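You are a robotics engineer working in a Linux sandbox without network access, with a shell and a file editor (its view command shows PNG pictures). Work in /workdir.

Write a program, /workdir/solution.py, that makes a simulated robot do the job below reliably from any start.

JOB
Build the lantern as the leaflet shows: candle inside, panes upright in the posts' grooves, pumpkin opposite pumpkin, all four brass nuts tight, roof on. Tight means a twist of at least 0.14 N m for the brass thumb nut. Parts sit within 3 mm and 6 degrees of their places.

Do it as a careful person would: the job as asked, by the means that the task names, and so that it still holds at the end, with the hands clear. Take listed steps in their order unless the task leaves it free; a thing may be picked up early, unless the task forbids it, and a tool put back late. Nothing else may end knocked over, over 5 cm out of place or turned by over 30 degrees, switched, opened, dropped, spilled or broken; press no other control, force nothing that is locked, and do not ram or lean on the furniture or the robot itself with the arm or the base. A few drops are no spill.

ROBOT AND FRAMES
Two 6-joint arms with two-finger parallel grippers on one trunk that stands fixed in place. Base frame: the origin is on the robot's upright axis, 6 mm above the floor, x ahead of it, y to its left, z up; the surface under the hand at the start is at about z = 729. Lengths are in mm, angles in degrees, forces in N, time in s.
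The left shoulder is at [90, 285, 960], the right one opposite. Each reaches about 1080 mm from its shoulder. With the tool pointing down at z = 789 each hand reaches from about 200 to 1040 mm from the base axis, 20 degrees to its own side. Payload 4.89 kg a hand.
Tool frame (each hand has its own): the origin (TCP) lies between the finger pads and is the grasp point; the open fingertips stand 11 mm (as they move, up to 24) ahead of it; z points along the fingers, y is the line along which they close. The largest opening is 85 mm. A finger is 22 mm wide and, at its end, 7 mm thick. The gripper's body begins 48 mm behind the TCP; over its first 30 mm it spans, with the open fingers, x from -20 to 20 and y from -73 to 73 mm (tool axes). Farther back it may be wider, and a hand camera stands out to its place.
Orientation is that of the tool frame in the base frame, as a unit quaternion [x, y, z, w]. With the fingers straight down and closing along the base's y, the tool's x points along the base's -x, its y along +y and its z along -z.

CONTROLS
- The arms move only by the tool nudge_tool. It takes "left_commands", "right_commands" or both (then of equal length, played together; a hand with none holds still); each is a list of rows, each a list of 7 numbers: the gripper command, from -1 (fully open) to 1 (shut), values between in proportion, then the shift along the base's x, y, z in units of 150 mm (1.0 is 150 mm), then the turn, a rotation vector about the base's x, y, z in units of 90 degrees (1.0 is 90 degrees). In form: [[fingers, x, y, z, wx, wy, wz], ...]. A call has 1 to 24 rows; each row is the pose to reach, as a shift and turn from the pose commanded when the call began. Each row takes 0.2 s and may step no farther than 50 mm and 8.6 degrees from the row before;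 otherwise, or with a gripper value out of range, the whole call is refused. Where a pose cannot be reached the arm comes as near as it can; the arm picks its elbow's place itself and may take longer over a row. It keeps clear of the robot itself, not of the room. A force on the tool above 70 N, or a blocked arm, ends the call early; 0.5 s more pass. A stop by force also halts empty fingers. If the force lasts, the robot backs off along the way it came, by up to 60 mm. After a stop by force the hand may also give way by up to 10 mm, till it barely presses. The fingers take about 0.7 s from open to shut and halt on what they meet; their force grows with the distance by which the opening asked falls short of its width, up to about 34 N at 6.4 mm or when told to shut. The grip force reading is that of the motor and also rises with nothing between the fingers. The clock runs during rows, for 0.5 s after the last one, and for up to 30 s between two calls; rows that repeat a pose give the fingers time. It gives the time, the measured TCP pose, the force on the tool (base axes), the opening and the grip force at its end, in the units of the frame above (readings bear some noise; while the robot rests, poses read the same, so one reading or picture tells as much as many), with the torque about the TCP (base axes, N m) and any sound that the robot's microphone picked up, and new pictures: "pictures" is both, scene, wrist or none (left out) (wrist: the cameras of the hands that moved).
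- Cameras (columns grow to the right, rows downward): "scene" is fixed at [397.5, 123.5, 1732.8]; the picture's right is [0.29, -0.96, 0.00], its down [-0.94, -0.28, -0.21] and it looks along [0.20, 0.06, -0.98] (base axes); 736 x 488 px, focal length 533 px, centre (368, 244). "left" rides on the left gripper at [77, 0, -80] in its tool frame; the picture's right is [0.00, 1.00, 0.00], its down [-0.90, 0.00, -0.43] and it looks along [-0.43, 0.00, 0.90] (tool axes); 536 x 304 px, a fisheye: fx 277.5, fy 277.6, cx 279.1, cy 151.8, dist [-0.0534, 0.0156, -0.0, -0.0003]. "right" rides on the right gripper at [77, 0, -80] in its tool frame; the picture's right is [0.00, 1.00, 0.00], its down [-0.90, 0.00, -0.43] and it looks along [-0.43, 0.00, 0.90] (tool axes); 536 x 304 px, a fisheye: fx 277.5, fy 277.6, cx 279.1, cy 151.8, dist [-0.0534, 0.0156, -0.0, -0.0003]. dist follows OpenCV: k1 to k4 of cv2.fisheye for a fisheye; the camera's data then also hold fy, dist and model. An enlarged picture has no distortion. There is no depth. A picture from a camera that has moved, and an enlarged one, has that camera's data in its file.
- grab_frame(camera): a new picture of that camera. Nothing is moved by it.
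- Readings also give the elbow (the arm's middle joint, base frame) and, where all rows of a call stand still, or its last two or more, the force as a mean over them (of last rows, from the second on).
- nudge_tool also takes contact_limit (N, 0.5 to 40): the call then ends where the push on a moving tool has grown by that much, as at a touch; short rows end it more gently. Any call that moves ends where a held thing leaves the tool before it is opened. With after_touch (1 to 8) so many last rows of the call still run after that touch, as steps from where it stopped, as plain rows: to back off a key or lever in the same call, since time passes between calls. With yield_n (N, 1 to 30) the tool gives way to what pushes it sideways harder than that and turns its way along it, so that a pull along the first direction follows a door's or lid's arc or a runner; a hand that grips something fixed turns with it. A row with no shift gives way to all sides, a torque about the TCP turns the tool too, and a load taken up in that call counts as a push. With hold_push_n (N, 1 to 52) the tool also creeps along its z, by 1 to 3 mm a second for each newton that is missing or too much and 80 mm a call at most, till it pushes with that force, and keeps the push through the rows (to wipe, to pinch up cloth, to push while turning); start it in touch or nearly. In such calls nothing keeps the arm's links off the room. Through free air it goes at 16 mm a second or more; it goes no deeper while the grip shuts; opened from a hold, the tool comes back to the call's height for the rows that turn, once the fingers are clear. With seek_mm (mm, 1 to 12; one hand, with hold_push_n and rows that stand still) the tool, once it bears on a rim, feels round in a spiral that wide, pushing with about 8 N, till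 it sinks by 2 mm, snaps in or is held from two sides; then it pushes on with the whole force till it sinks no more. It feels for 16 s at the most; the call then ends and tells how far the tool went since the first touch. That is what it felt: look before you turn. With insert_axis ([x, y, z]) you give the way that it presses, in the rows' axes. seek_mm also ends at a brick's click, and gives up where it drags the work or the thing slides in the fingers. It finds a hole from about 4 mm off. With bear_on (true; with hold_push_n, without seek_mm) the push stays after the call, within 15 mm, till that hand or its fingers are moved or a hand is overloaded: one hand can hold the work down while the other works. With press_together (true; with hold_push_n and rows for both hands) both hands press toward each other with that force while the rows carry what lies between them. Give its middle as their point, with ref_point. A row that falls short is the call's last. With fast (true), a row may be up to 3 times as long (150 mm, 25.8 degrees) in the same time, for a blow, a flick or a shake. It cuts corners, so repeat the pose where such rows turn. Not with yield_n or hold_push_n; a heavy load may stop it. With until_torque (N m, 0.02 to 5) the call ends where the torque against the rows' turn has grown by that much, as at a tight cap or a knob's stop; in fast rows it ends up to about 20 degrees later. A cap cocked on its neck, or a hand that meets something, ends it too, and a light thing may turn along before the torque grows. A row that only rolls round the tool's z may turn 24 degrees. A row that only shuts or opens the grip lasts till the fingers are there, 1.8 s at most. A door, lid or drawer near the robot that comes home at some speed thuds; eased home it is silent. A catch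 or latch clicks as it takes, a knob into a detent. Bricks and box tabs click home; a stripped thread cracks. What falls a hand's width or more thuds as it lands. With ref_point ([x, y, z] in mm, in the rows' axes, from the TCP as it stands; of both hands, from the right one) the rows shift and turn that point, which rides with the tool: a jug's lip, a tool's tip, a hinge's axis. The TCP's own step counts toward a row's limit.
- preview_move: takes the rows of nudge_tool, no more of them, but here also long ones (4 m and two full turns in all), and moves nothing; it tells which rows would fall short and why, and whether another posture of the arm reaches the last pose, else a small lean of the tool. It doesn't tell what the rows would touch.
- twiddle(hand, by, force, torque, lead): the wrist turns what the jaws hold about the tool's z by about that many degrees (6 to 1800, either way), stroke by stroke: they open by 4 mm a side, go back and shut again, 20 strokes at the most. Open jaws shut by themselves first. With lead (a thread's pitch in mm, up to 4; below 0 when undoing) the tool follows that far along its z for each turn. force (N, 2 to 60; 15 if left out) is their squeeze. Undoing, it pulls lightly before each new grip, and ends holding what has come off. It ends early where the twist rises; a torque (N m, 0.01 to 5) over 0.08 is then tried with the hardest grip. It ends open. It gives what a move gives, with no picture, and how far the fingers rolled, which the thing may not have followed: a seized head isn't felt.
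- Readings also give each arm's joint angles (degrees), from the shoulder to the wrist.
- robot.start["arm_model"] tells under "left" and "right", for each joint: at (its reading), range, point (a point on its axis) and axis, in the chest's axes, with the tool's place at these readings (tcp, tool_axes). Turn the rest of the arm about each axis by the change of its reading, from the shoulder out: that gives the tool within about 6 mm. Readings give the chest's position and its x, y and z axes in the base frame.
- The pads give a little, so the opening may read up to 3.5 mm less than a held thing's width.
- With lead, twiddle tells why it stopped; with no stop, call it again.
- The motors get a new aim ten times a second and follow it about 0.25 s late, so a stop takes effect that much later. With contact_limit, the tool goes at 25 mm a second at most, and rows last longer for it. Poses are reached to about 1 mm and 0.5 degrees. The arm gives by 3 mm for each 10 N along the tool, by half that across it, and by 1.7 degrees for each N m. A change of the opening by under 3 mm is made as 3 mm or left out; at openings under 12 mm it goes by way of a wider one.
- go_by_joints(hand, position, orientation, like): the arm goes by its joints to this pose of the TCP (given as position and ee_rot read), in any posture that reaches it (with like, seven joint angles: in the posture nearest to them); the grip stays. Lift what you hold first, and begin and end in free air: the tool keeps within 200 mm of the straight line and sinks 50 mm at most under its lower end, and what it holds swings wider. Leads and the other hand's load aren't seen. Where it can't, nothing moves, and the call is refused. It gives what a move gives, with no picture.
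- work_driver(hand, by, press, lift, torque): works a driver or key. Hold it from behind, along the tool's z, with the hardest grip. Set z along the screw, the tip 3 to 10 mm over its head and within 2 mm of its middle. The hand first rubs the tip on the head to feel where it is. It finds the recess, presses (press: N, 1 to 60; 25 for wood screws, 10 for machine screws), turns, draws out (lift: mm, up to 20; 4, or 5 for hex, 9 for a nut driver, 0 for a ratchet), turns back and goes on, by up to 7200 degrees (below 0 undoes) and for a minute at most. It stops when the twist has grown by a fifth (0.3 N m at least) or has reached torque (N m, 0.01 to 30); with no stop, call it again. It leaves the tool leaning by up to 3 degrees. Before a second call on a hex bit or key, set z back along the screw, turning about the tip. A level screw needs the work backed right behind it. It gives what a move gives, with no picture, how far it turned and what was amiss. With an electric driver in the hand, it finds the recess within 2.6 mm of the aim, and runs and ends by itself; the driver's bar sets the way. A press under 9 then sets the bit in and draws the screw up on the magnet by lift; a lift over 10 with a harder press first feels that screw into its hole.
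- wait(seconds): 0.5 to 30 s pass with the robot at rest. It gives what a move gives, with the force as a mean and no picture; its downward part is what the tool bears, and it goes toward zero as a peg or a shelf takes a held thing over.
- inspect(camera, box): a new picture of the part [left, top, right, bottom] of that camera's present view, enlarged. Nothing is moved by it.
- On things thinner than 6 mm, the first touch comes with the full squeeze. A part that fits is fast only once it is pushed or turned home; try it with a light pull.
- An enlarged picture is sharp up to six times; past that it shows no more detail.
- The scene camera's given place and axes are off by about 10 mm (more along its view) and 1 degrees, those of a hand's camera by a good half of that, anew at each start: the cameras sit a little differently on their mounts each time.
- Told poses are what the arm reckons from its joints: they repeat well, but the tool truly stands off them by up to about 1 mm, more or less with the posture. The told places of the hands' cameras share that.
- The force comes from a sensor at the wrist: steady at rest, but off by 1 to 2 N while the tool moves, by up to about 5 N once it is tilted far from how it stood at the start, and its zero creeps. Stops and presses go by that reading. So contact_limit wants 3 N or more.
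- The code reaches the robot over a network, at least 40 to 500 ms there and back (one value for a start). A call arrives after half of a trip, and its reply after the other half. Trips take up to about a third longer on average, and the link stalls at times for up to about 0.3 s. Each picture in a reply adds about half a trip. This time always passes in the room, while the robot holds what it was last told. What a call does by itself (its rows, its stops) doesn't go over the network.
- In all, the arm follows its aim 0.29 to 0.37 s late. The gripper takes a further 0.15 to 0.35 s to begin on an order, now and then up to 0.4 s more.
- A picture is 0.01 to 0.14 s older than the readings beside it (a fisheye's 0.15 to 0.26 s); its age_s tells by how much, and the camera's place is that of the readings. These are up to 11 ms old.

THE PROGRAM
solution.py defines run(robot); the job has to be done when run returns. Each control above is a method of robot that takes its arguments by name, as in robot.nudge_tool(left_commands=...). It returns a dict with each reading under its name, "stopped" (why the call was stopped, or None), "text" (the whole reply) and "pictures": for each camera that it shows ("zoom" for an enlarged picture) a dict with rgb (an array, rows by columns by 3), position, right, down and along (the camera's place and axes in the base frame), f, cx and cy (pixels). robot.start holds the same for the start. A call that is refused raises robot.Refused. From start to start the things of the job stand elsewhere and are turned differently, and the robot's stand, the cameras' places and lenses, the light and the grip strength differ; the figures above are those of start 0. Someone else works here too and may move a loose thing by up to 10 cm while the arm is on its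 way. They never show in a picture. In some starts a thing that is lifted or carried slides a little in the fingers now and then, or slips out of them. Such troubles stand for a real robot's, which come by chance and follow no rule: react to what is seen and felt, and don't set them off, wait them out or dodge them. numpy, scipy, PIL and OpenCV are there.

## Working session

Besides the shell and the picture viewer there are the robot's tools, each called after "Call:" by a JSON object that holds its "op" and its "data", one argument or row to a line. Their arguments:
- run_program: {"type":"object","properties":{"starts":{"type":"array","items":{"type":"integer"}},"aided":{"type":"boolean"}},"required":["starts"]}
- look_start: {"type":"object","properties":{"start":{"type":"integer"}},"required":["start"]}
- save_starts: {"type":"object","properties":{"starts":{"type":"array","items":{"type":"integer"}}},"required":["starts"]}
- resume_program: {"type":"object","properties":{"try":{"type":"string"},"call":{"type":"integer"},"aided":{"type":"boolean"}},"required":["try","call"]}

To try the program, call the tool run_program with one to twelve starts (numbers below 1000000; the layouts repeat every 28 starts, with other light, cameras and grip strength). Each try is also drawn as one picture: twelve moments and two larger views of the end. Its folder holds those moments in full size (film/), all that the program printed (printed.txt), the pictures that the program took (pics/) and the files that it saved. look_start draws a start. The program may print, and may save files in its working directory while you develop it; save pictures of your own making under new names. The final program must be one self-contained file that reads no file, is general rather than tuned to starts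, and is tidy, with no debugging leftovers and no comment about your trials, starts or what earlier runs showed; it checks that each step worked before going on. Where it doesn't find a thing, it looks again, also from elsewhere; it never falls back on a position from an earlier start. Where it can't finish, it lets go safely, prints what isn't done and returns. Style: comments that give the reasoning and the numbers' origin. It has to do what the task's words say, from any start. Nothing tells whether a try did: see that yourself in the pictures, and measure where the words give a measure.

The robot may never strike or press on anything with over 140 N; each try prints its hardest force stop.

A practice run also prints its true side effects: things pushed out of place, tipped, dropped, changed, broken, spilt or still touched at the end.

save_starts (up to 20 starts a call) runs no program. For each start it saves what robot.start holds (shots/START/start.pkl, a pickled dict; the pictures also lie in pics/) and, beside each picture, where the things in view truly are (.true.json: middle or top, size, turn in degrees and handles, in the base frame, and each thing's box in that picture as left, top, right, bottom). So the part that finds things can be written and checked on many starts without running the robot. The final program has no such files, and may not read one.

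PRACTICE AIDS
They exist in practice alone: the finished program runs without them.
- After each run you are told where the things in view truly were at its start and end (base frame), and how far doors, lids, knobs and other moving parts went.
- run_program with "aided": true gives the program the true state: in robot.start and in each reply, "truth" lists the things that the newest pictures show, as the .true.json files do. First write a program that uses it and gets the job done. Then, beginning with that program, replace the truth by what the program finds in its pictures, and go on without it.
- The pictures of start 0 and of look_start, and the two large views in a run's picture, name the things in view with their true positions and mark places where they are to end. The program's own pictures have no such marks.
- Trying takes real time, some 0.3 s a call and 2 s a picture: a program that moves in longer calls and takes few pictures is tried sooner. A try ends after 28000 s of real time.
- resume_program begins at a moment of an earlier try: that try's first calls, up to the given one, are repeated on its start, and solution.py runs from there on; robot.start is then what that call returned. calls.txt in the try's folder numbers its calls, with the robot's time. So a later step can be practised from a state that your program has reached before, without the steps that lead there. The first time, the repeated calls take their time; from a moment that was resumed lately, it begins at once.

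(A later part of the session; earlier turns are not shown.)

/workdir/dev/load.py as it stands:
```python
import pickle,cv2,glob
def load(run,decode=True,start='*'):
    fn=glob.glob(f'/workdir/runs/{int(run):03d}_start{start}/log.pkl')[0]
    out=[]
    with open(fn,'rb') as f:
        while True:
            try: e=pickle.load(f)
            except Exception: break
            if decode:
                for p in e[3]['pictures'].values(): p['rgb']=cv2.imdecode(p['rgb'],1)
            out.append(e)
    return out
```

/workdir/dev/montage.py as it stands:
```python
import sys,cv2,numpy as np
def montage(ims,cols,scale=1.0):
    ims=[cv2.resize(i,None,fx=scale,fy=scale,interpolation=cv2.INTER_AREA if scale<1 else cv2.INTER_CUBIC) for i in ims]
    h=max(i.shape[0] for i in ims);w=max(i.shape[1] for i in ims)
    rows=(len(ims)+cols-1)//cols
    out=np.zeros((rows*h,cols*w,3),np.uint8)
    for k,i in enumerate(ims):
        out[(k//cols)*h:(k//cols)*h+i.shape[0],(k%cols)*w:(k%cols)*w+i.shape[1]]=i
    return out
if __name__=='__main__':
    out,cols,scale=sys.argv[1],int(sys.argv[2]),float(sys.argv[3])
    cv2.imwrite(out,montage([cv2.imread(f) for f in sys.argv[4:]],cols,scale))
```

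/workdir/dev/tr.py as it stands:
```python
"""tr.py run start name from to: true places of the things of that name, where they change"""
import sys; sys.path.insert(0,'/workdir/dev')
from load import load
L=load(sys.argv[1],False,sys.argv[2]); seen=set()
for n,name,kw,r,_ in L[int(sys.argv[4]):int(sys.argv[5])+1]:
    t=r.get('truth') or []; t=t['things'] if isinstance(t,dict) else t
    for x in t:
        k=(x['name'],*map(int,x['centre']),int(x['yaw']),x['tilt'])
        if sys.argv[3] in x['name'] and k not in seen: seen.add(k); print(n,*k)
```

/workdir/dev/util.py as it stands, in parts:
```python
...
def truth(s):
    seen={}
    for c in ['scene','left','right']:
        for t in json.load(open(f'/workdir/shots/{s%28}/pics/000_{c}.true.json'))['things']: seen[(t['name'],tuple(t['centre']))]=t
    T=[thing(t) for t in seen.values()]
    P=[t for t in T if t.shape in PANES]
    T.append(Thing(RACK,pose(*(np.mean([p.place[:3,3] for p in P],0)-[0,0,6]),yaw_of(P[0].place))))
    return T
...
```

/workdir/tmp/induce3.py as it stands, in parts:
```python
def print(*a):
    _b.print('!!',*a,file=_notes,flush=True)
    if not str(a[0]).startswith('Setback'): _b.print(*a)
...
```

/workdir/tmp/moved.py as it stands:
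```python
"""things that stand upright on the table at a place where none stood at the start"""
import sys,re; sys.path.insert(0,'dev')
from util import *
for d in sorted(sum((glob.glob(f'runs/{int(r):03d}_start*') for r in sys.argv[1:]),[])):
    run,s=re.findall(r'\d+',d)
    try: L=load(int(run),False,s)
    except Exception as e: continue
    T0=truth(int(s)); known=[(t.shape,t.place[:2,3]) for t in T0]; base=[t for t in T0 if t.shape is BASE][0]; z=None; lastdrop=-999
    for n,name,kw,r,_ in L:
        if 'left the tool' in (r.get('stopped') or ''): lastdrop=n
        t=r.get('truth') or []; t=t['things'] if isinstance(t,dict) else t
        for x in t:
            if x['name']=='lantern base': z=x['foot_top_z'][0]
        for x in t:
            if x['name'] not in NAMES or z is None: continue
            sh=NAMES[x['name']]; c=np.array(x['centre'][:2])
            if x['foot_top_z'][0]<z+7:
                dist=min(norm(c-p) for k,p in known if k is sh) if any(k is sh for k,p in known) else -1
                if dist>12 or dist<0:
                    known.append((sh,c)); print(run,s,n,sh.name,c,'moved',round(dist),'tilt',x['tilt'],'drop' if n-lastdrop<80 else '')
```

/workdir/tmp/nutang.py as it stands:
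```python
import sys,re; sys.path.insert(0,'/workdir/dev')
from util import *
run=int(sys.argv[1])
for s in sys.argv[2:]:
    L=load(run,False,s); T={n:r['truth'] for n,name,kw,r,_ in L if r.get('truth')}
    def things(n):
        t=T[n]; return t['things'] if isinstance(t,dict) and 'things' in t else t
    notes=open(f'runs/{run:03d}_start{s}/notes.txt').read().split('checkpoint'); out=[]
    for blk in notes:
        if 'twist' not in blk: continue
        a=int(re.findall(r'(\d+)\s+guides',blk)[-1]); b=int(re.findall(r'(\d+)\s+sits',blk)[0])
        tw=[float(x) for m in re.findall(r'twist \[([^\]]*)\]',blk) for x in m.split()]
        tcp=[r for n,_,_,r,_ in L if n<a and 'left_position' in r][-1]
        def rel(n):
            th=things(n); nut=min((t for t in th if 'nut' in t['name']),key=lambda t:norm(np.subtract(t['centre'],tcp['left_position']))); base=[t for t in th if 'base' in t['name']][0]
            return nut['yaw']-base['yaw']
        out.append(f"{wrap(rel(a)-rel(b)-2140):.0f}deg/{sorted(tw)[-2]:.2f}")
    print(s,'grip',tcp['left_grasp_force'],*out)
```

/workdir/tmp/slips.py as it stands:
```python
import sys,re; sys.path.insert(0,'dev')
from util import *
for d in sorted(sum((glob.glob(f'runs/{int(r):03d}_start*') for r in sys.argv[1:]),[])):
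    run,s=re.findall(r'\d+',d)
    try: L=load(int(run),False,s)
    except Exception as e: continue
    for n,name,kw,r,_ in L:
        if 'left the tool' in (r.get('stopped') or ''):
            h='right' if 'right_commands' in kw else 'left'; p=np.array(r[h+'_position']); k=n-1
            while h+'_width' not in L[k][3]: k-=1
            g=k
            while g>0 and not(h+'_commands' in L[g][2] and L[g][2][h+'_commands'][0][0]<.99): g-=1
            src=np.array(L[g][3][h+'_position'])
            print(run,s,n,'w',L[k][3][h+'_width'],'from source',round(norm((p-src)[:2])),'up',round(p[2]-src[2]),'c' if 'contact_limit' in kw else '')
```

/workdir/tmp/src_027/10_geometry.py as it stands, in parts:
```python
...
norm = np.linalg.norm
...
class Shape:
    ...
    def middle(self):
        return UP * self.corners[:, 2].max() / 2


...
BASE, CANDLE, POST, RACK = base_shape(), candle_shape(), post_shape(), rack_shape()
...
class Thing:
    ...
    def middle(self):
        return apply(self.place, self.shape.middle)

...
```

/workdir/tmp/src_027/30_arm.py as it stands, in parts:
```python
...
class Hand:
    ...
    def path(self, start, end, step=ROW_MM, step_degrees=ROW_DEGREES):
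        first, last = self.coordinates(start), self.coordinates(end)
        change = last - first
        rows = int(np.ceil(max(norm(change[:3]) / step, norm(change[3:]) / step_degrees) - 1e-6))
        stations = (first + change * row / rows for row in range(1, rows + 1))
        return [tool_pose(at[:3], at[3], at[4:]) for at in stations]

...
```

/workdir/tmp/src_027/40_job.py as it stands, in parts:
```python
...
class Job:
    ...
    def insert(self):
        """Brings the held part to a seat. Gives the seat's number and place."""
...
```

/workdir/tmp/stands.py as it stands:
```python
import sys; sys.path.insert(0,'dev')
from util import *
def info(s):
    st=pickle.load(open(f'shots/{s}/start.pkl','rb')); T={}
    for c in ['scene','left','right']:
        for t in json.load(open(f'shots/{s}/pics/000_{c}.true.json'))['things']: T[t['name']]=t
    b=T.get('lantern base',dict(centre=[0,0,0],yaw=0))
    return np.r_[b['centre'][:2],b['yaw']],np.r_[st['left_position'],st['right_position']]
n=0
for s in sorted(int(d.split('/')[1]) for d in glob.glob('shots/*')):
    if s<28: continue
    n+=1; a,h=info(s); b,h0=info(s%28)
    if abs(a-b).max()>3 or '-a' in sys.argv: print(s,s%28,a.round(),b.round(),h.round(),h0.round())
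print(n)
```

Call:
{"op": "save_starts", "data": {
  "starts": [441,442,443,445,446,447,448,449,450,451,452,453,454,455,456,457,458,459,460,461]
}}

```text
shots/441: start.pkl, pics/000_scene.true.json, pics/000_right.true.json, pics/000_left.true.json
shots/442: start.pkl, pics/000_scene.true.json, pics/000_right.true.json, pics/000_left.true.json
shots/443: start.pkl, pics/000_scene.true.json, pics/000_right.true.json, pics/000_left.true.json
shots/445: start.pkl, pics/000_scene.true.json, pics/000_right.true.json, pics/000_left.true.json
shots/446: start.pkl, pics/000_scene.true.json, pics/000_right.true.json, pics/000_left.true.json
shots/447: start.pkl, pics/000_scene.true.json, pics/000_right.true.json, pics/000_left.true.json
shots/448: start.pkl, pics/000_scene.true.json, pics/000_right.true.json, pics/000_left.true.json
shots/449: start.pkl, pics/000_scene.true.json, pics/000_right.true.json, pics/000_left.true.json
shots/450: start.pkl, pics/000_scene.true.json, pics/000_right.true.json, pics/000_left.true.json
shots/451: start.pkl, pics/000_scene.true.json, pics/000_right.true.json, pics/000_left.true.json
shots/452: start.pkl, pics/000_scene.true.json, pics/000_right.true.json, pics/000_left.true.json
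shots/453: start.pkl, pics/000_scene.true.json, pics/000_right.true.json, pics/000_left.true.json
shots/454: start.pkl, pics/000_scene.true.json, pics/000_right.true.json, pics/000_left.true.json
shots/455: start.pkl, pics/000_scene.true.json, pics/000_right.true.json, pics/000_left.true.json
shots/456: start.pkl, pics/000_scene.true.json, pics/000_right.true.json, pics/000_left.true.json
shots/457: start.pkl, pics/000_scene.true.json, pics/000_right.true.json, pics/000_left.true.json
shots/458: start.pkl, pics/000_scene.true.json, pics/000_right.true.json, pics/000_left.true.json
shots/459: start.pkl, pics/000_scene.true.json, pics/000_right.true.json, pics/000_left.true.json
shots/460: start.pkl, pics/000_scene.true.json, pics/000_right.true.json, pics/000_left.true.json
shots/461: start.pkl, pics/000_scene.true.json, pics/000_right.true.json, pics/000_left.true.json
```

Call:
{"op": "save_starts", "data": {
  "starts": [462,463,464,465,466,467,468,469,470,471,473,474,475,476,477,478,479,480,481,482]
}}

```text
shots/462: start.pkl, pics/000_scene.true.json, pics/000_right.true.json, pics/000_left.true.json
shots/463: start.pkl, pics/000_scene.true.json, pics/000_right.true.json, pics/000_left.true.json
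shots/464: start.pkl, pics/000_scene.true.json, pics/000_right.true.json, pics/000_left.true.json
shots/465: start.pkl, pics/000_scene.true.json, pics/000_right.true.json, pics/000_left.true.json
shots/466: start.pkl, pics/000_scene.true.json, pics/000_right.true.json, pics/000_left.true.json
shots/467: start.pkl, pics/000_scene.true.json, pics/000_right.true.json, pics/000_left.true.json
shots/468: start.pkl, pics/000_scene.true.json, pics/000_right.true.json, pics/000_left.true.json
shots/469: start.pkl, pics/000_scene.true.json, pics/000_right.true.json, pics/000_left.true.json
shots/470: start.pkl, pics/000_scene.true.json, pics/000_right.true.json, pics/000_left.true.json
shots/471: start.pkl, pics/000_scene.true.json, pics/000_right.true.json, pics/000_left.true.json
shots/473: start.pkl, pics/000_scene.true.json, pics/000_right.true.json, pics/000_left.true.json
shots/474: start.pkl, pics/000_scene.true.json, pics/000_right.true.json, pics/000_left.true.json
shots/475: start.pkl, pics/000_scene.true.json, pics/000_right.true.json, pics/000_left.true.json
shots/476: start.pkl, pics/000_scene.true.json, pics/000_right.true.json, pics/000_left.true.json
shots/477: start.pkl, pics/000_scene.true.json, pics/000_right.true.json, pics/000_left.true.json
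shots/478: start.pkl, pics/000_scene.true.json, pics/000_right.true.json, pics/000_left.true.json
shots/479: start.pkl, pics/000_scene.true.json, pics/000_right.true.json, pics/000_left.true.json
shots/480: start.pkl, pics/000_scene.true.json, pics/000_right.true.json, pics/000_left.true.json
shots/481: start.pkl, pics/000_scene.true.json, pics/000_right.true.json, pics/000_left.true.json
shots/482: start.pkl, pics/000_scene.true.json, pics/000_right.true.json, pics/000_left.true.json
```

```bash
cd /workdir && python3 tmp/stands.py; python3 - <<'E'
import sys; sys.path.insert(0,'dev')
from util import *
for s in [*range(28),80]:
    st=pickle.load(open(f'shots/{s}/start.pkl','rb')); T=truth(s); far=max(min(norm(t.middle[:2]-[90,y]) for y in (285,-285)) for t in T)
    print(s,[t.middle[:2].round() for t in T if t.shape is BASE][0],round(far),np.round(st['left_position']),np.round(st['right_position']),np.round(st['pictures']['scene']['position']))
E
```

```text
80 24 [  443. -1047.    -5.] [749. 478.  85.] [ 560.   -2. 1074.  207. -918. 1034.] [ 385.  521. 1086.  560.   27. 1049.]
108 24 [  443. -1047.    -5.] [749. 478.  85.] [ 473.  -38. 1003.  207. -919. 1008.] [ 385.  521. 1086.  560.   27. 1049.]
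136 24 [  443. -1047.    -5.] [749. 478.  85.] [ 467.  -84.  990.  206. -926. 1055.] [ 385.  521. 1086.  560.   27. 1049.]
276 24 [  443. -1047.    -5.] [749. 478.  85.] [ 556.  -70. 1074.  207. -920. 1028.] [ 385.  521. 1086.  560.   27. 1049.]
100
0 [554.  93.] 694 [ 614.  404. 1073.] [ 559.  -38. 1066.] [ 398.  124. 1733.]
1 [654. 109.] 692 [ 687.  380. 1010.] [ 547. -123.  994.] [ 347.  117. 1744.]
2 [564. 176.] 691 [ 528.  379. 1053.] [645. -54. 975.] [ 254.   61. 1706.]
3 [644. 253.] 771 [ 521.  372. 1063.] [ 559.  -38. 1001.] [ 130. -433. 1172.]
4 [615. 243.] 669 [ 494.  504. 1084.] [560.  12. 978.] [ 371.  246. 1708.]
5 [659. 117.] 705 [ 535.  385. 1009.] [ 699. -202. 1000.] [ 399.  -97. 1729.]
6 [ 478. -160.] 791 [528. 187. 994.] [ 656. -390. 1050.] [ 179. -216. 2075.]
7 [697. 231.] 733 [452. 404. 995.] [ 560.  -17. 1065.] [ 394.  453. 1772.]
8 [704.  94.] 680 [ 552.  284. 1024.] [ 590. -186. 1034.] [ 386.   27. 1706.]
9 [602. 155.] 667 [ 526.  362. 1075.] [ 560.  -32. 1030.] [ 187.   58. 1679.]
10 [666. 223.] 757 [ 439.  407. 1022.] [ 558.  -57. 1065.] [ 407. -490. 1347.]
11 [536. 116.] 714 [649. 468. 996.] [ 656. -187. 1021.] [ 369.  300. 1691.]
12 [655. 220.] 798 [ 557.  494. 1039.] [ 560.  -33. 1076.] [ 164.  318. 1763.]
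13 [693. 157.] 771 [ 648.  408. 1002.] [ 605. -113. 1008.] [ 320.  166. 1708.]
14 [528. 209.] 766 [ 649.  455. 1026.] [ 560.   -6. 1005.] [ 367.  249. 1747.]
15 [537. 141.] 763 [632. 465. 999.] [ 547. -121. 1080.] [ 310.  109. 1756.]
16 [474. 266.] 676 [ 475.  513. 1053.] [ 558.  -56. 1046.] [ 311.  153. 1802.]
17 [560. 151.] 736 [ 532.  574. 1007.] [ 560.   -7. 1031.] [ 226.  318. 1728.]
18 [576. 216.] 701 [ 654.  459. 1027.] [ 558.  -52. 1062.] [ 264.  194. 1768.]
19 [695. 177.] 741 [ 572.  338. 1036.] [ 557.  -66. 1077.] [ 350.   34. 1767.]
20 [657. 218.] 797 [ 447.  422. 1034.] [ 559.  -42. 1060.] [ 438. -690. 1051.]
21 [674.  30.] 738 [ 486.  345. 1017.] [ 597.  -42. 1016.] [ 242.  -17. 1746.]
22 [567. 238.] 682 [ 537.  480. 1063.] [560. -18. 974.] [ 272.  217. 1706.]
23 [690. 240.] 765 [ 524.  468. 1064.] [ 560.  -30. 1064.] [ 297.  160. 1766.]
24 [749. 478.] 907 [ 385.  521. 1086.] [ 560.   27. 1049.] [ 450.  408. 1774.]
25 [587. 190.] 710 [ 583.  325. 1010.] [ 540. -149. 1050.] [ 318.  154. 1784.]
26 [616. 119.] 688 [613. 328. 986.] [ 666. -221. 1010.] [  47. -877. 1179.]
27 [521.  76.] 722 [ 597.  350. 1078.] [ 543. -140.  982.] [ 269.   54. 1826.]
80 [749. 478.] 907 [ 560.   -2. 1074.] [ 207. -918. 1034.] [ 801. -604. 2001.]
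```

```bash
cd /workdir
python3 dev/digest.py 27 -q | grep -v "fell short" | sed 's/the left hand did not arrive: stopped in//; s/ the held thing left.*/ LEFT/' | cut -c1-200; python3 tmp/moved.py 27 | grep -v -e "base" | awk '{print $2,$3,$4,$(NF-3),$(NF-2),$(NF-1),$NF}' | tr '\n' ';'; python3 tmp/slips.py 27
```

```text
== 027_start78
193 post?.88/.61 v3 v3 v3 v3 v3 v0 ok
539 roof?.75/.99 v1 sits.93/0.20 !!The lantern is built. twists 0.24 0.25 0.24 0.24
== 027_start79
640 roof?.75/.99 v6 v6 v5 v6 v0 sits.90/0.14 !!The lantern is built. twists 0.16 0.18 0.19 0.19 0.19 0.18 0.21 0.17 0.19 0.2 0.17 0.18 0.21 0.22
== 027_start80
== 027_start81
611 roof?.83/.76 ag.04(-5.58 0.88) !!the roof is not as it was seen.
642 strays.61/.43 roof?.11/.42 ANY.16t97 roof?.16/.17 ANY.14t112 roof?.80/.97 v1 ok !!The lantern is built. twists 0.14 0.18 0.15 0.15 0.12 0.16 0.16 0.17 0.13 0.16 0.15 0.17 0.12 0.16 0.15 0.16
== 027_start82
99 post?.90/.82 s(.82 0.97) v97 v97 v96 v96 v1 ok
310 frame?.95/.94 ag.06(-0.14 -2.16) !!the frame is not as it was seen.
341 strays.07/.13 frame?.94/.94 v4 s(.68 -0.99) v6 v5 v5 v6 v5 v2 ok
706 roof?.84/.00 v0 ok !!The lantern is built. twists 0.16 0.17 0.18 0.18 0.16 0.18 0.19 0.18 0.18 0.16 0.18 0.18 0.16 0.16 0.17 0.17
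== 027_start83
312 frame?.85/.95 cal10 frame?.84/.95 stop4(y-39 l0>l0) ag.21(7.14 1.46) !!the frame is not as it was seen.
367 strays.08/.17 frame?.25/.31 ANY.83t180 stop4(y49 l0>l0) v1
594 roof?.87/.96 v5 v0 ok !!The lantern is built. twists 0.19 0.19 0.2 0.2 0.23
== 027_start84
266 leaf?.90/.85 !! row 4 (left hand): LEFT
347 nut?.85/.88 ag.10(3.73 -0.25) !!the nut is not as it was seen.
647 roof?.76/.00 v0 ok !!The lantern is built. twists 0.17 0.17 0.21 0.19 0.18 0.2 0.19 0.19 0.18 0.21 0.19 0.18 0.18 0.18
== 027_start85
77 candle?.46/.24t90 ANY.00t0 !!the candle is not where it was looked for.
110 strays.31/.48 candle?.46/.00t90 candle?.34/.00t90 ANY.00t0 candle?.27/.46 ANY.81t0 L0.59 v1 sits.49/0.42
233 post?.82/.74 v2 v3 v3 v3 v3 v3 v2 v3 v3 v2 v2 v3 v2 v2 v-0 ok
663 nut?.86/.77 stop6(y103 l15>l15) !! row 15 (left hand): LEFT
700 strays.06/.06 nut?.75/.90t88 ANY.67t88 stop5(y1 l20>l0) ag.68(0.24 0.41) TURN(q0.76|q0.9 -0.06 -3.11 -0.06) v1
793 roof?.79/.99 v1 sits.94/0.14 !!The lantern is built. twists 0.17 0.19 0.19 0.19 0.19 0.17 0.19 0.21 0.19 0.2 0.2 0.18 0.19 0.2 0.19
== 027_start86
167 post?.88/.93 TURN(q0.52|q0.79 -0.19 -1.76 -1.2) v69 v2 v2 v2 v2 v2 v2 v2 v2 v2 v2 v95 v95 v95 v95 v2 v-1 ok
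442 nut?.87/.91 !! row 3 (left hand): LEFT
522 nut?.64/.79t88 ANY.72t85 stop15(y61 l20>l0) v2
588 nut?.67/.80t88 ANY.77t85 stop5(y-0 l35>l0) v1
662 roof?.75/.88 v1 ok !!The lantern is built. twists 0.26 0.26 0.25 0.32
== 027_start87
367 nut?.83/.90 ag.05(0.48 -5.31) !!the nut is not as it was seen.
541 nut?.89/.84 !! row 4 (left hand): LEFT
580 strays.12/.14 nut?.67/.69t88 ANY.54t88 nut?.84/.73 stop5(y65 l30>l0) v1
605 strays.37/.14 nut?.66/.69t88 ANY.70t85 stop19(y46 l45>l69) v2
698 nut?.64/.87t88 ANY.71t85 stop6(y-60 l35>l0) TURN(q0.77|q0.86 0.59 -1.48 0.22) v2
793 roof?.73/.99 v5 v5 s(.56 1.00) v4 v4 v4 s(.53 -1.16) v5 v5 v5 v5 v4 v4 s(.60 -1.01) v6 v6 v6 TURN(q0.62|q0.67 -1.52 0.71 -0.04) v1 sits.93/0.19 !!The lantern is built. twists 0.14 0.15 0.15 0.17 0
== 027_start88
153 post?.94/.89 v96 v96 v3 v3 v3 v-0 ok
205 post?.91/.82 v96 v96 v96 v96 s(.75 2.08) v3 v3 v3 v0 ok
569 roof?.78/.00 v0 sits.95/0.21 !!The lantern is built. twists 0.24 0.22 0.22 0.22
== 027_start89
142 post?.90/.81 SLID(q0.72 -0.02 12.66) v96 v2 v3 v3 v-0 ok
582 roof?.89/.97 v5 v1 sits.95/0.15 !!The lantern is built. twists 0.21 0.26 0.24 0.2
79 435 nut moved 115 tilt 0;79 514 nut moved 101 tilt 0;80 0 post moved 1700 tilt 0;80 0 post moved 73 tilt 0;80 0 post moved 183 tilt 0;80 0 post moved 97 tilt 0;80 0 pumpkin moved 1676 tilt 0;80 0 leaf moved 1632 tilt 0;80 0 pumpkin moved 44 tilt 0;80 0 leaf moved 132 tilt 0;80 0 candle moved 1532 tilt 0;80 0 frame moved 1298 tilt 0;80 0 roof moved 1145 tilt 0;80 0 nut moved 1446 tilt 0;80 0 nut moved 259 tilt 0;80 0 nut moved 92 tilt 0;80 0 nut moved 345 tilt 0;81 615 roof moved 74 tilt 0;82 314 frame moved 76 tilt 0;82 632 nut moved 205 tilt 0;83 339 frame moved 51 tilt 0;83 389 frame moved 511 tilt 0;84 351 nut 77 tilt 0 drop;84 392 nut moved 114 tilt 0;85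 674 nut 144 tilt 16 drop;85 675 nut 21 tilt 85 drop;85 722 nut 113 tilt 18 drop;86 452 nut 74 tilt 86 drop;86 453 nut 17 tilt 85 drop;86 541 nut moved 24 tilt 90;86 609 nut moved 110 tilt 18;87 113 candle moved 418 tilt 0;87 371 nut moved 62 tilt 0;87 554 nut 119 tilt 85 drop;87 555 nut 13 tilt 85 drop;87 603 nut 111 tilt 1 drop;87 624 nut 80 tilt 90 drop;89 449 nut moved 105 tilt 0;027 84 276 w 4.1 from source 0 up 40 
027 85 674 w 20.0 from source 404 up 155 
027 86 452 w 19.6 from source 59 up 44 
027 87 554 w 19.5 from source 226 up 155 
```

```bash
cd /workdir && python3 tmp/nutang.py 27 81 82 87 | cut -c1-220 | head -20; awk '$1>=793 && $1<=895' runs/027_start87/notes.txt | grep -v slide | cut -c1-170; python3 dev/tr.py 27 87 roof 790 900; python3 dev/tr.py 27 87 frame 790 900
```

```text
81 grip 20.5 25deg/0.15 25deg/0.16 29deg/0.16 26deg/0.16
82 grip 23.7 28deg/0.18 30deg/0.18 30deg/0.18 29deg/0.17
87 grip 20.8 25deg/0.15 26deg/0.16 28deg/0.17 27deg/0.17
793   sits 0.91 0.62 [-0.33 0.21 0.37 0.04 0.10 -6.34] 1569.70
793 checkpoint
795 roof? 0.73 0.99 [745.15 95.68 741.32 0.00 0.00 -37.74] 0.00
795   cost 0.01
798   again 0.71 [-0.27 -0.06 0.37 -0.00 -0.01 -0.02]
802   gripped 16.60 [-0.35 -0.35 0.93 0.01 -0.01 0.10] [0.90 0.25 0.47]
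803   low [3.74 55.40] [3.74 55.40] [-98.98 153.64]
807   load [0.06 -0.59 -0.01 0.19 0.00 -0.01] 0.70 0.67 [-0.21 -0.22 0.53 -0.05 0.25 -0.05] 16.60
807   foot 0.00 [0.00 0.00 0.00]
808   lantern 0.86 [0.02 0.26 -0.01]
808   guides [-0.36 -1.22]
814   lowered [0.00 0.00] [0.21 -0.46] 5.49 [0.09 -0.27 0.13]
821   lowered [-0.10 0.20] [-0.29 0.04] 5.09 [0.09 -0.27 0.13]
826   lowered [0.30 0.30] [0.50 0.34] 3.99 [0.09 -0.27 0.13]
832   lowered [-0.20 0.50] [-0.10 0.64] 3.99 [0.09 -0.27 0.13]
836   lowered [-0.50 -0.40] [-0.40 -0.66] 3.89 [0.09 -0.27 0.13]
840   lowered [0.60 -0.20] [0.51 -0.46] 5.45 [0.09 -0.27 0.13]
844   load [0.46 -0.22 -0.01 0.20 0.00 0.12] 0.62 0.68 [-0.35 -0.46 0.86 -1.29 0.69 0.04] 16.60
844   foot 0.00 [0.00 0.00 0.00]
845   lantern 0.81 [-0.19 0.13 0.01]
845   guides [-0.33 -1.15]
849   lowered [0.00 0.00] [0.73 0.55] 4.75 [0.21 -0.39 -0.01]
853   lowered [-0.10 -0.10] [0.56 0.46] 4.85 [-0.13 -0.06 -0.01]
859   lowered [-0.10 -0.10] [0.56 -0.24] 5.05 [-0.13 -0.06 -0.01]
866   lowered [-0.30 0.00] [0.44 0.86] 4.15 [-0.03 0.00 -0.01]
873   lowered [-0.30 0.00] [0.16 0.81] 4.15 [-0.01 -0.25 0.11]
877   lowered [-0.30 -0.10] [-0.44 -0.02] 6.06 [-0.07 -0.15 0.11]
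883   lowered [-0.10 -0.60] [0.66 -0.19] 5.76 [-0.01 -0.25 0.11]
888   lowered [-0.20 -0.60] [-0.04 -0.22] 5.76 [-0.07 -0.15 0.11]
892   load [0.22 -0.00 0.00 0.25 0.00 0.01] 0.62 0.67 [-0.18 -0.37 0.16 -1.52 0.71 -0.04] 17.30
892   foot 0.00 [0.00 0.00 0.00]
893   lantern 0.73 [0.15 -0.21 0.07]
893   guides [-0.00 0.00]
895   lowered [0.00 0.00] [-0.02 -0.22] 0.61 [-0.13 -0.09 -0.02]
790 lantern roof 744 96 761 142 0
803 lantern roof 744 96 806 142 0
804 lantern roof 748 152 806 142 0
805 lantern roof 748 151 917 142 0
806 lantern roof 646 250 917 162 0
808 lantern roof 646 249 917 162 0
809 lantern roof 645 249 880 162 0
812 lantern roof 645 248 881 162 0
813 lantern roof 645 248 875 162 1
815 lantern roof 645 248 879 162 1
816 lantern roof 645 248 878 162 1
818 lantern roof 645 249 879 162 1
819 lantern roof 645 249 878 162 1
820 lantern roof 645 249 875 162 2
822 lantern roof 645 249 879 162 2
823 lantern roof 645 249 878 162 2
829 lantern roof 644 249 877 162 2
831 lantern roof 645 249 875 161 2
833 lantern roof 645 249 879 161 2
834 lantern roof 645 248 878 161 2
835 lantern roof 645 248 875 161 2
837 lantern roof 645 248 879 161 2
838 lantern roof 646 248 878 161 2
839 lantern roof 646 248 875 162 1
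842 lantern roof 646 248 916 162 1
843 lantern roof 646 249 916 162 1
846 lantern roof 645 249 880 162 1
847 lantern roof 645 249 880 161 1
848 lantern roof 646 250 875 162 1
852 lantern roof 646 250 875 162 2
855 lantern roof 645 249 877 162 2
857 lantern roof 646 249 877 162 2
858 lantern roof 646 249 875 162 2
860 lantern roof 646 249 879 162 2
861 lantern roof 646 249 878 162 2
862 lantern roof 645 250 878 162 2
863 lantern roof 644 249 878 162 2
865 lantern roof 646 250 874 162 1
867 lantern roof 644 250 878 162 1
868 lantern roof 645 250 877 162 1
870 lantern roof 645 249 877 162 1
872 lantern roof 645 250 874 162 1
876 lantern roof 645 249 875 162 1
881 lantern roof 646 249 878 162 1
882 lantern roof 646 249 875 162 1
884 lantern roof 646 249 879 162 1
890 lantern roof 645 249 916 162 2
891 lantern roof 646 250 916 162 2
894 lantern roof 646 250 880 162 0
895 lantern roof 646 250 870 162 0
790 lantern frame 646 251 850 -108 0
```

```bash
cd /workdir && cat > tmp/guides.py <<'E'
import glob,sys,numpy as np,collections
np.set_printoptions(precision=1,suppress=True,linewidth=200)
R=collections.defaultdict(list)
for fn in sorted(glob.glob('runs/*/notes.txt')):
    if int(fn[5:8])<int(sys.argv[1]): continue
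    cur=None; e=None
    for l in open(fn):
        w=l.replace('[',' ').replace(']',' ').split()
        if len(w)<2: continue
        if '?' in l and w[1]!='lantern?': cur=w[1].strip('?'); e=None
        if w[1]=='load': ld=np.array(w[2:9],float)
        if w[1]=='guides':
            g=np.array(w[2:],float).reshape(-1,2); e=dict(id=fn[6:8]+'/'+fn[14:-10]+'/'+w[0],g=g.mean(0) if len(g) else np.zeros(2),t=[],ld=ld); R[cur].append(e)
        if w[1]=='lowered' and e: e['t'].append(np.array(w[4:7],float))
for k,v in R.items():
    n=[len(e['t']) for e in v if e['t']]; print(k,len(n),'tries',np.bincount(n)[1:],'guide rms',np.sqrt(np.mean([e['g']**2 for e in v],0)).round(2))
for k in sys.argv[2:]:
    for e in R[k]:
        if e['t']: print(e['id'],'g',e['g'],'ld',e['ld'][:3],len(e['t']),'in at' if e['t'][-1][2]<3 else 'FAIL',e['t'][-1][:2]+e['g'])
E
python3 tmp/guides.py 25 roof
```

```text
candle 18 tries [18] guide rms [0. 0.]
post 85 tries [47 12  6  8  3  4  0  2  1  1  1] guide rms [0. 0.]
pumpkin 49 tries [37  0  0  0  0  2  0  1  0  6  0  0  3] guide rms [0.2 0.2]
leaf 36 tries [33  0  0  0  0  1  0  0  0  0  0  0  0  0  0  0  0  1  0  0  1] guide rms [0.2 0.2]
frame 35 tries [18  1  0  0  0  0  1  0  0  9  1  0  5] guide rms [0. 0.]
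nut 79 tries [76  3] guide rms [0.5 0.4]
roof 25 tries [20  2  0  0  1  1  0  1] guide rms [0.4 0.4]
25/68/2253 g [-0. -0.] ld [-0.   0.3 -0. ] 1 in at [0.2 0.2]
25/69/3086 g [0. 0.] ld [-0.   0.2 -0. ] 1 in at [-0.1  0.3]
25/69/3213 g [0. 0.] ld [-0.1  0.1 -0. ] 1 in at [-0.5 -0.3]
25/69/3270 g [0. 0.] ld [-0.5  0.1  0. ] 1 in at [0.1 0.2]
25/70/1546 g [0. 0.] ld [ 0.1  0.3 -0. ] 1 in at [ 0.3 -0.1]
25/71/1920 g [0.  0.1] ld [ 0.1  0.2 -0. ] 1 in at [0.3 0. ]
25/72/1789 g [0.  0.1] ld [ 0.  -0.1  3.5] 1 in at [ 0.1 -0.2]
25/73/1340 g [ 0.1 -0. ] ld [ 0.3 -0.1 -0. ] 1 in at [-0.1  0.2]
26/74/1585 g [0. 0.] ld [ 0.   0.2 -0.4] 1 in at [ 0.  -0.3]
26/75/1323 g [ 0.  -0.2] ld [-0.   0.1 -0. ] 1 in at [ 0.  -0.5]
26/76/1205 g [ 0.1 -0.1] ld [-0.1 -0.   0. ] 1 in at [0.5 0. ]
26/77/1771 g [ 0.  -0.3] ld [0.1 0.1 0. ] 1 in at [-0.  -0.1]
27/78/553 g [ 0.4 -0.1] ld [-0.1 -0.1 -0. ] 1 in at [0.8 0. ]
27/79/654 g [-1.3 -0.3] ld [ 0.1 -0.  -0. ] 5 in at [ 0.1 -0.6]
27/81/674 g [-0.1  0.2] ld [ 0.   0.1 -0.7] 1 in at [-0.4  0.6]
27/82/721 g [1.  0.4] ld [-0.3 -0.1 -0. ] 1 in at [1.6 0.5]
27/83/608 g [-0.1 -0. ] ld [ 0.   0.2 -0. ] 2 in at [0.2 0.1]
27/84/662 g [-0. -0.] ld [-0.1  0.1 -0. ] 1 in at [-0.1 -0.1]
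27/85/809 g [-0.1  0.1] ld [ 0.  -0.1  0. ] 1 in at [-0.2 -0.3]
27/86/675 g [ 0.5 -0.5] ld [-0.2 -0.  -0. ] 1 in at [-0.1 -0.6]
27/87/808 g [-0.4 -1.2] ld [ 0.1 -0.6 -0. ] 6 FAIL [ 0.2 -1.7]
27/87/845 g [-0.3 -1.1] ld [ 0.5 -0.2 -0. ] 8 FAIL [-0.4 -1.4]
27/87/893 g [0. 0.] ld [ 0.2 -0.   0. ] 1 in at [-0.  -0.2]
27/88/583 g [0. 0.] ld [-0.  -0.3 -0. ] 1 in at [0.2 0.3]
27/89/596 g [0.  0.1] ld [ 0.1  0.3 -0. ] 2 in at [0.1 0. ]
```

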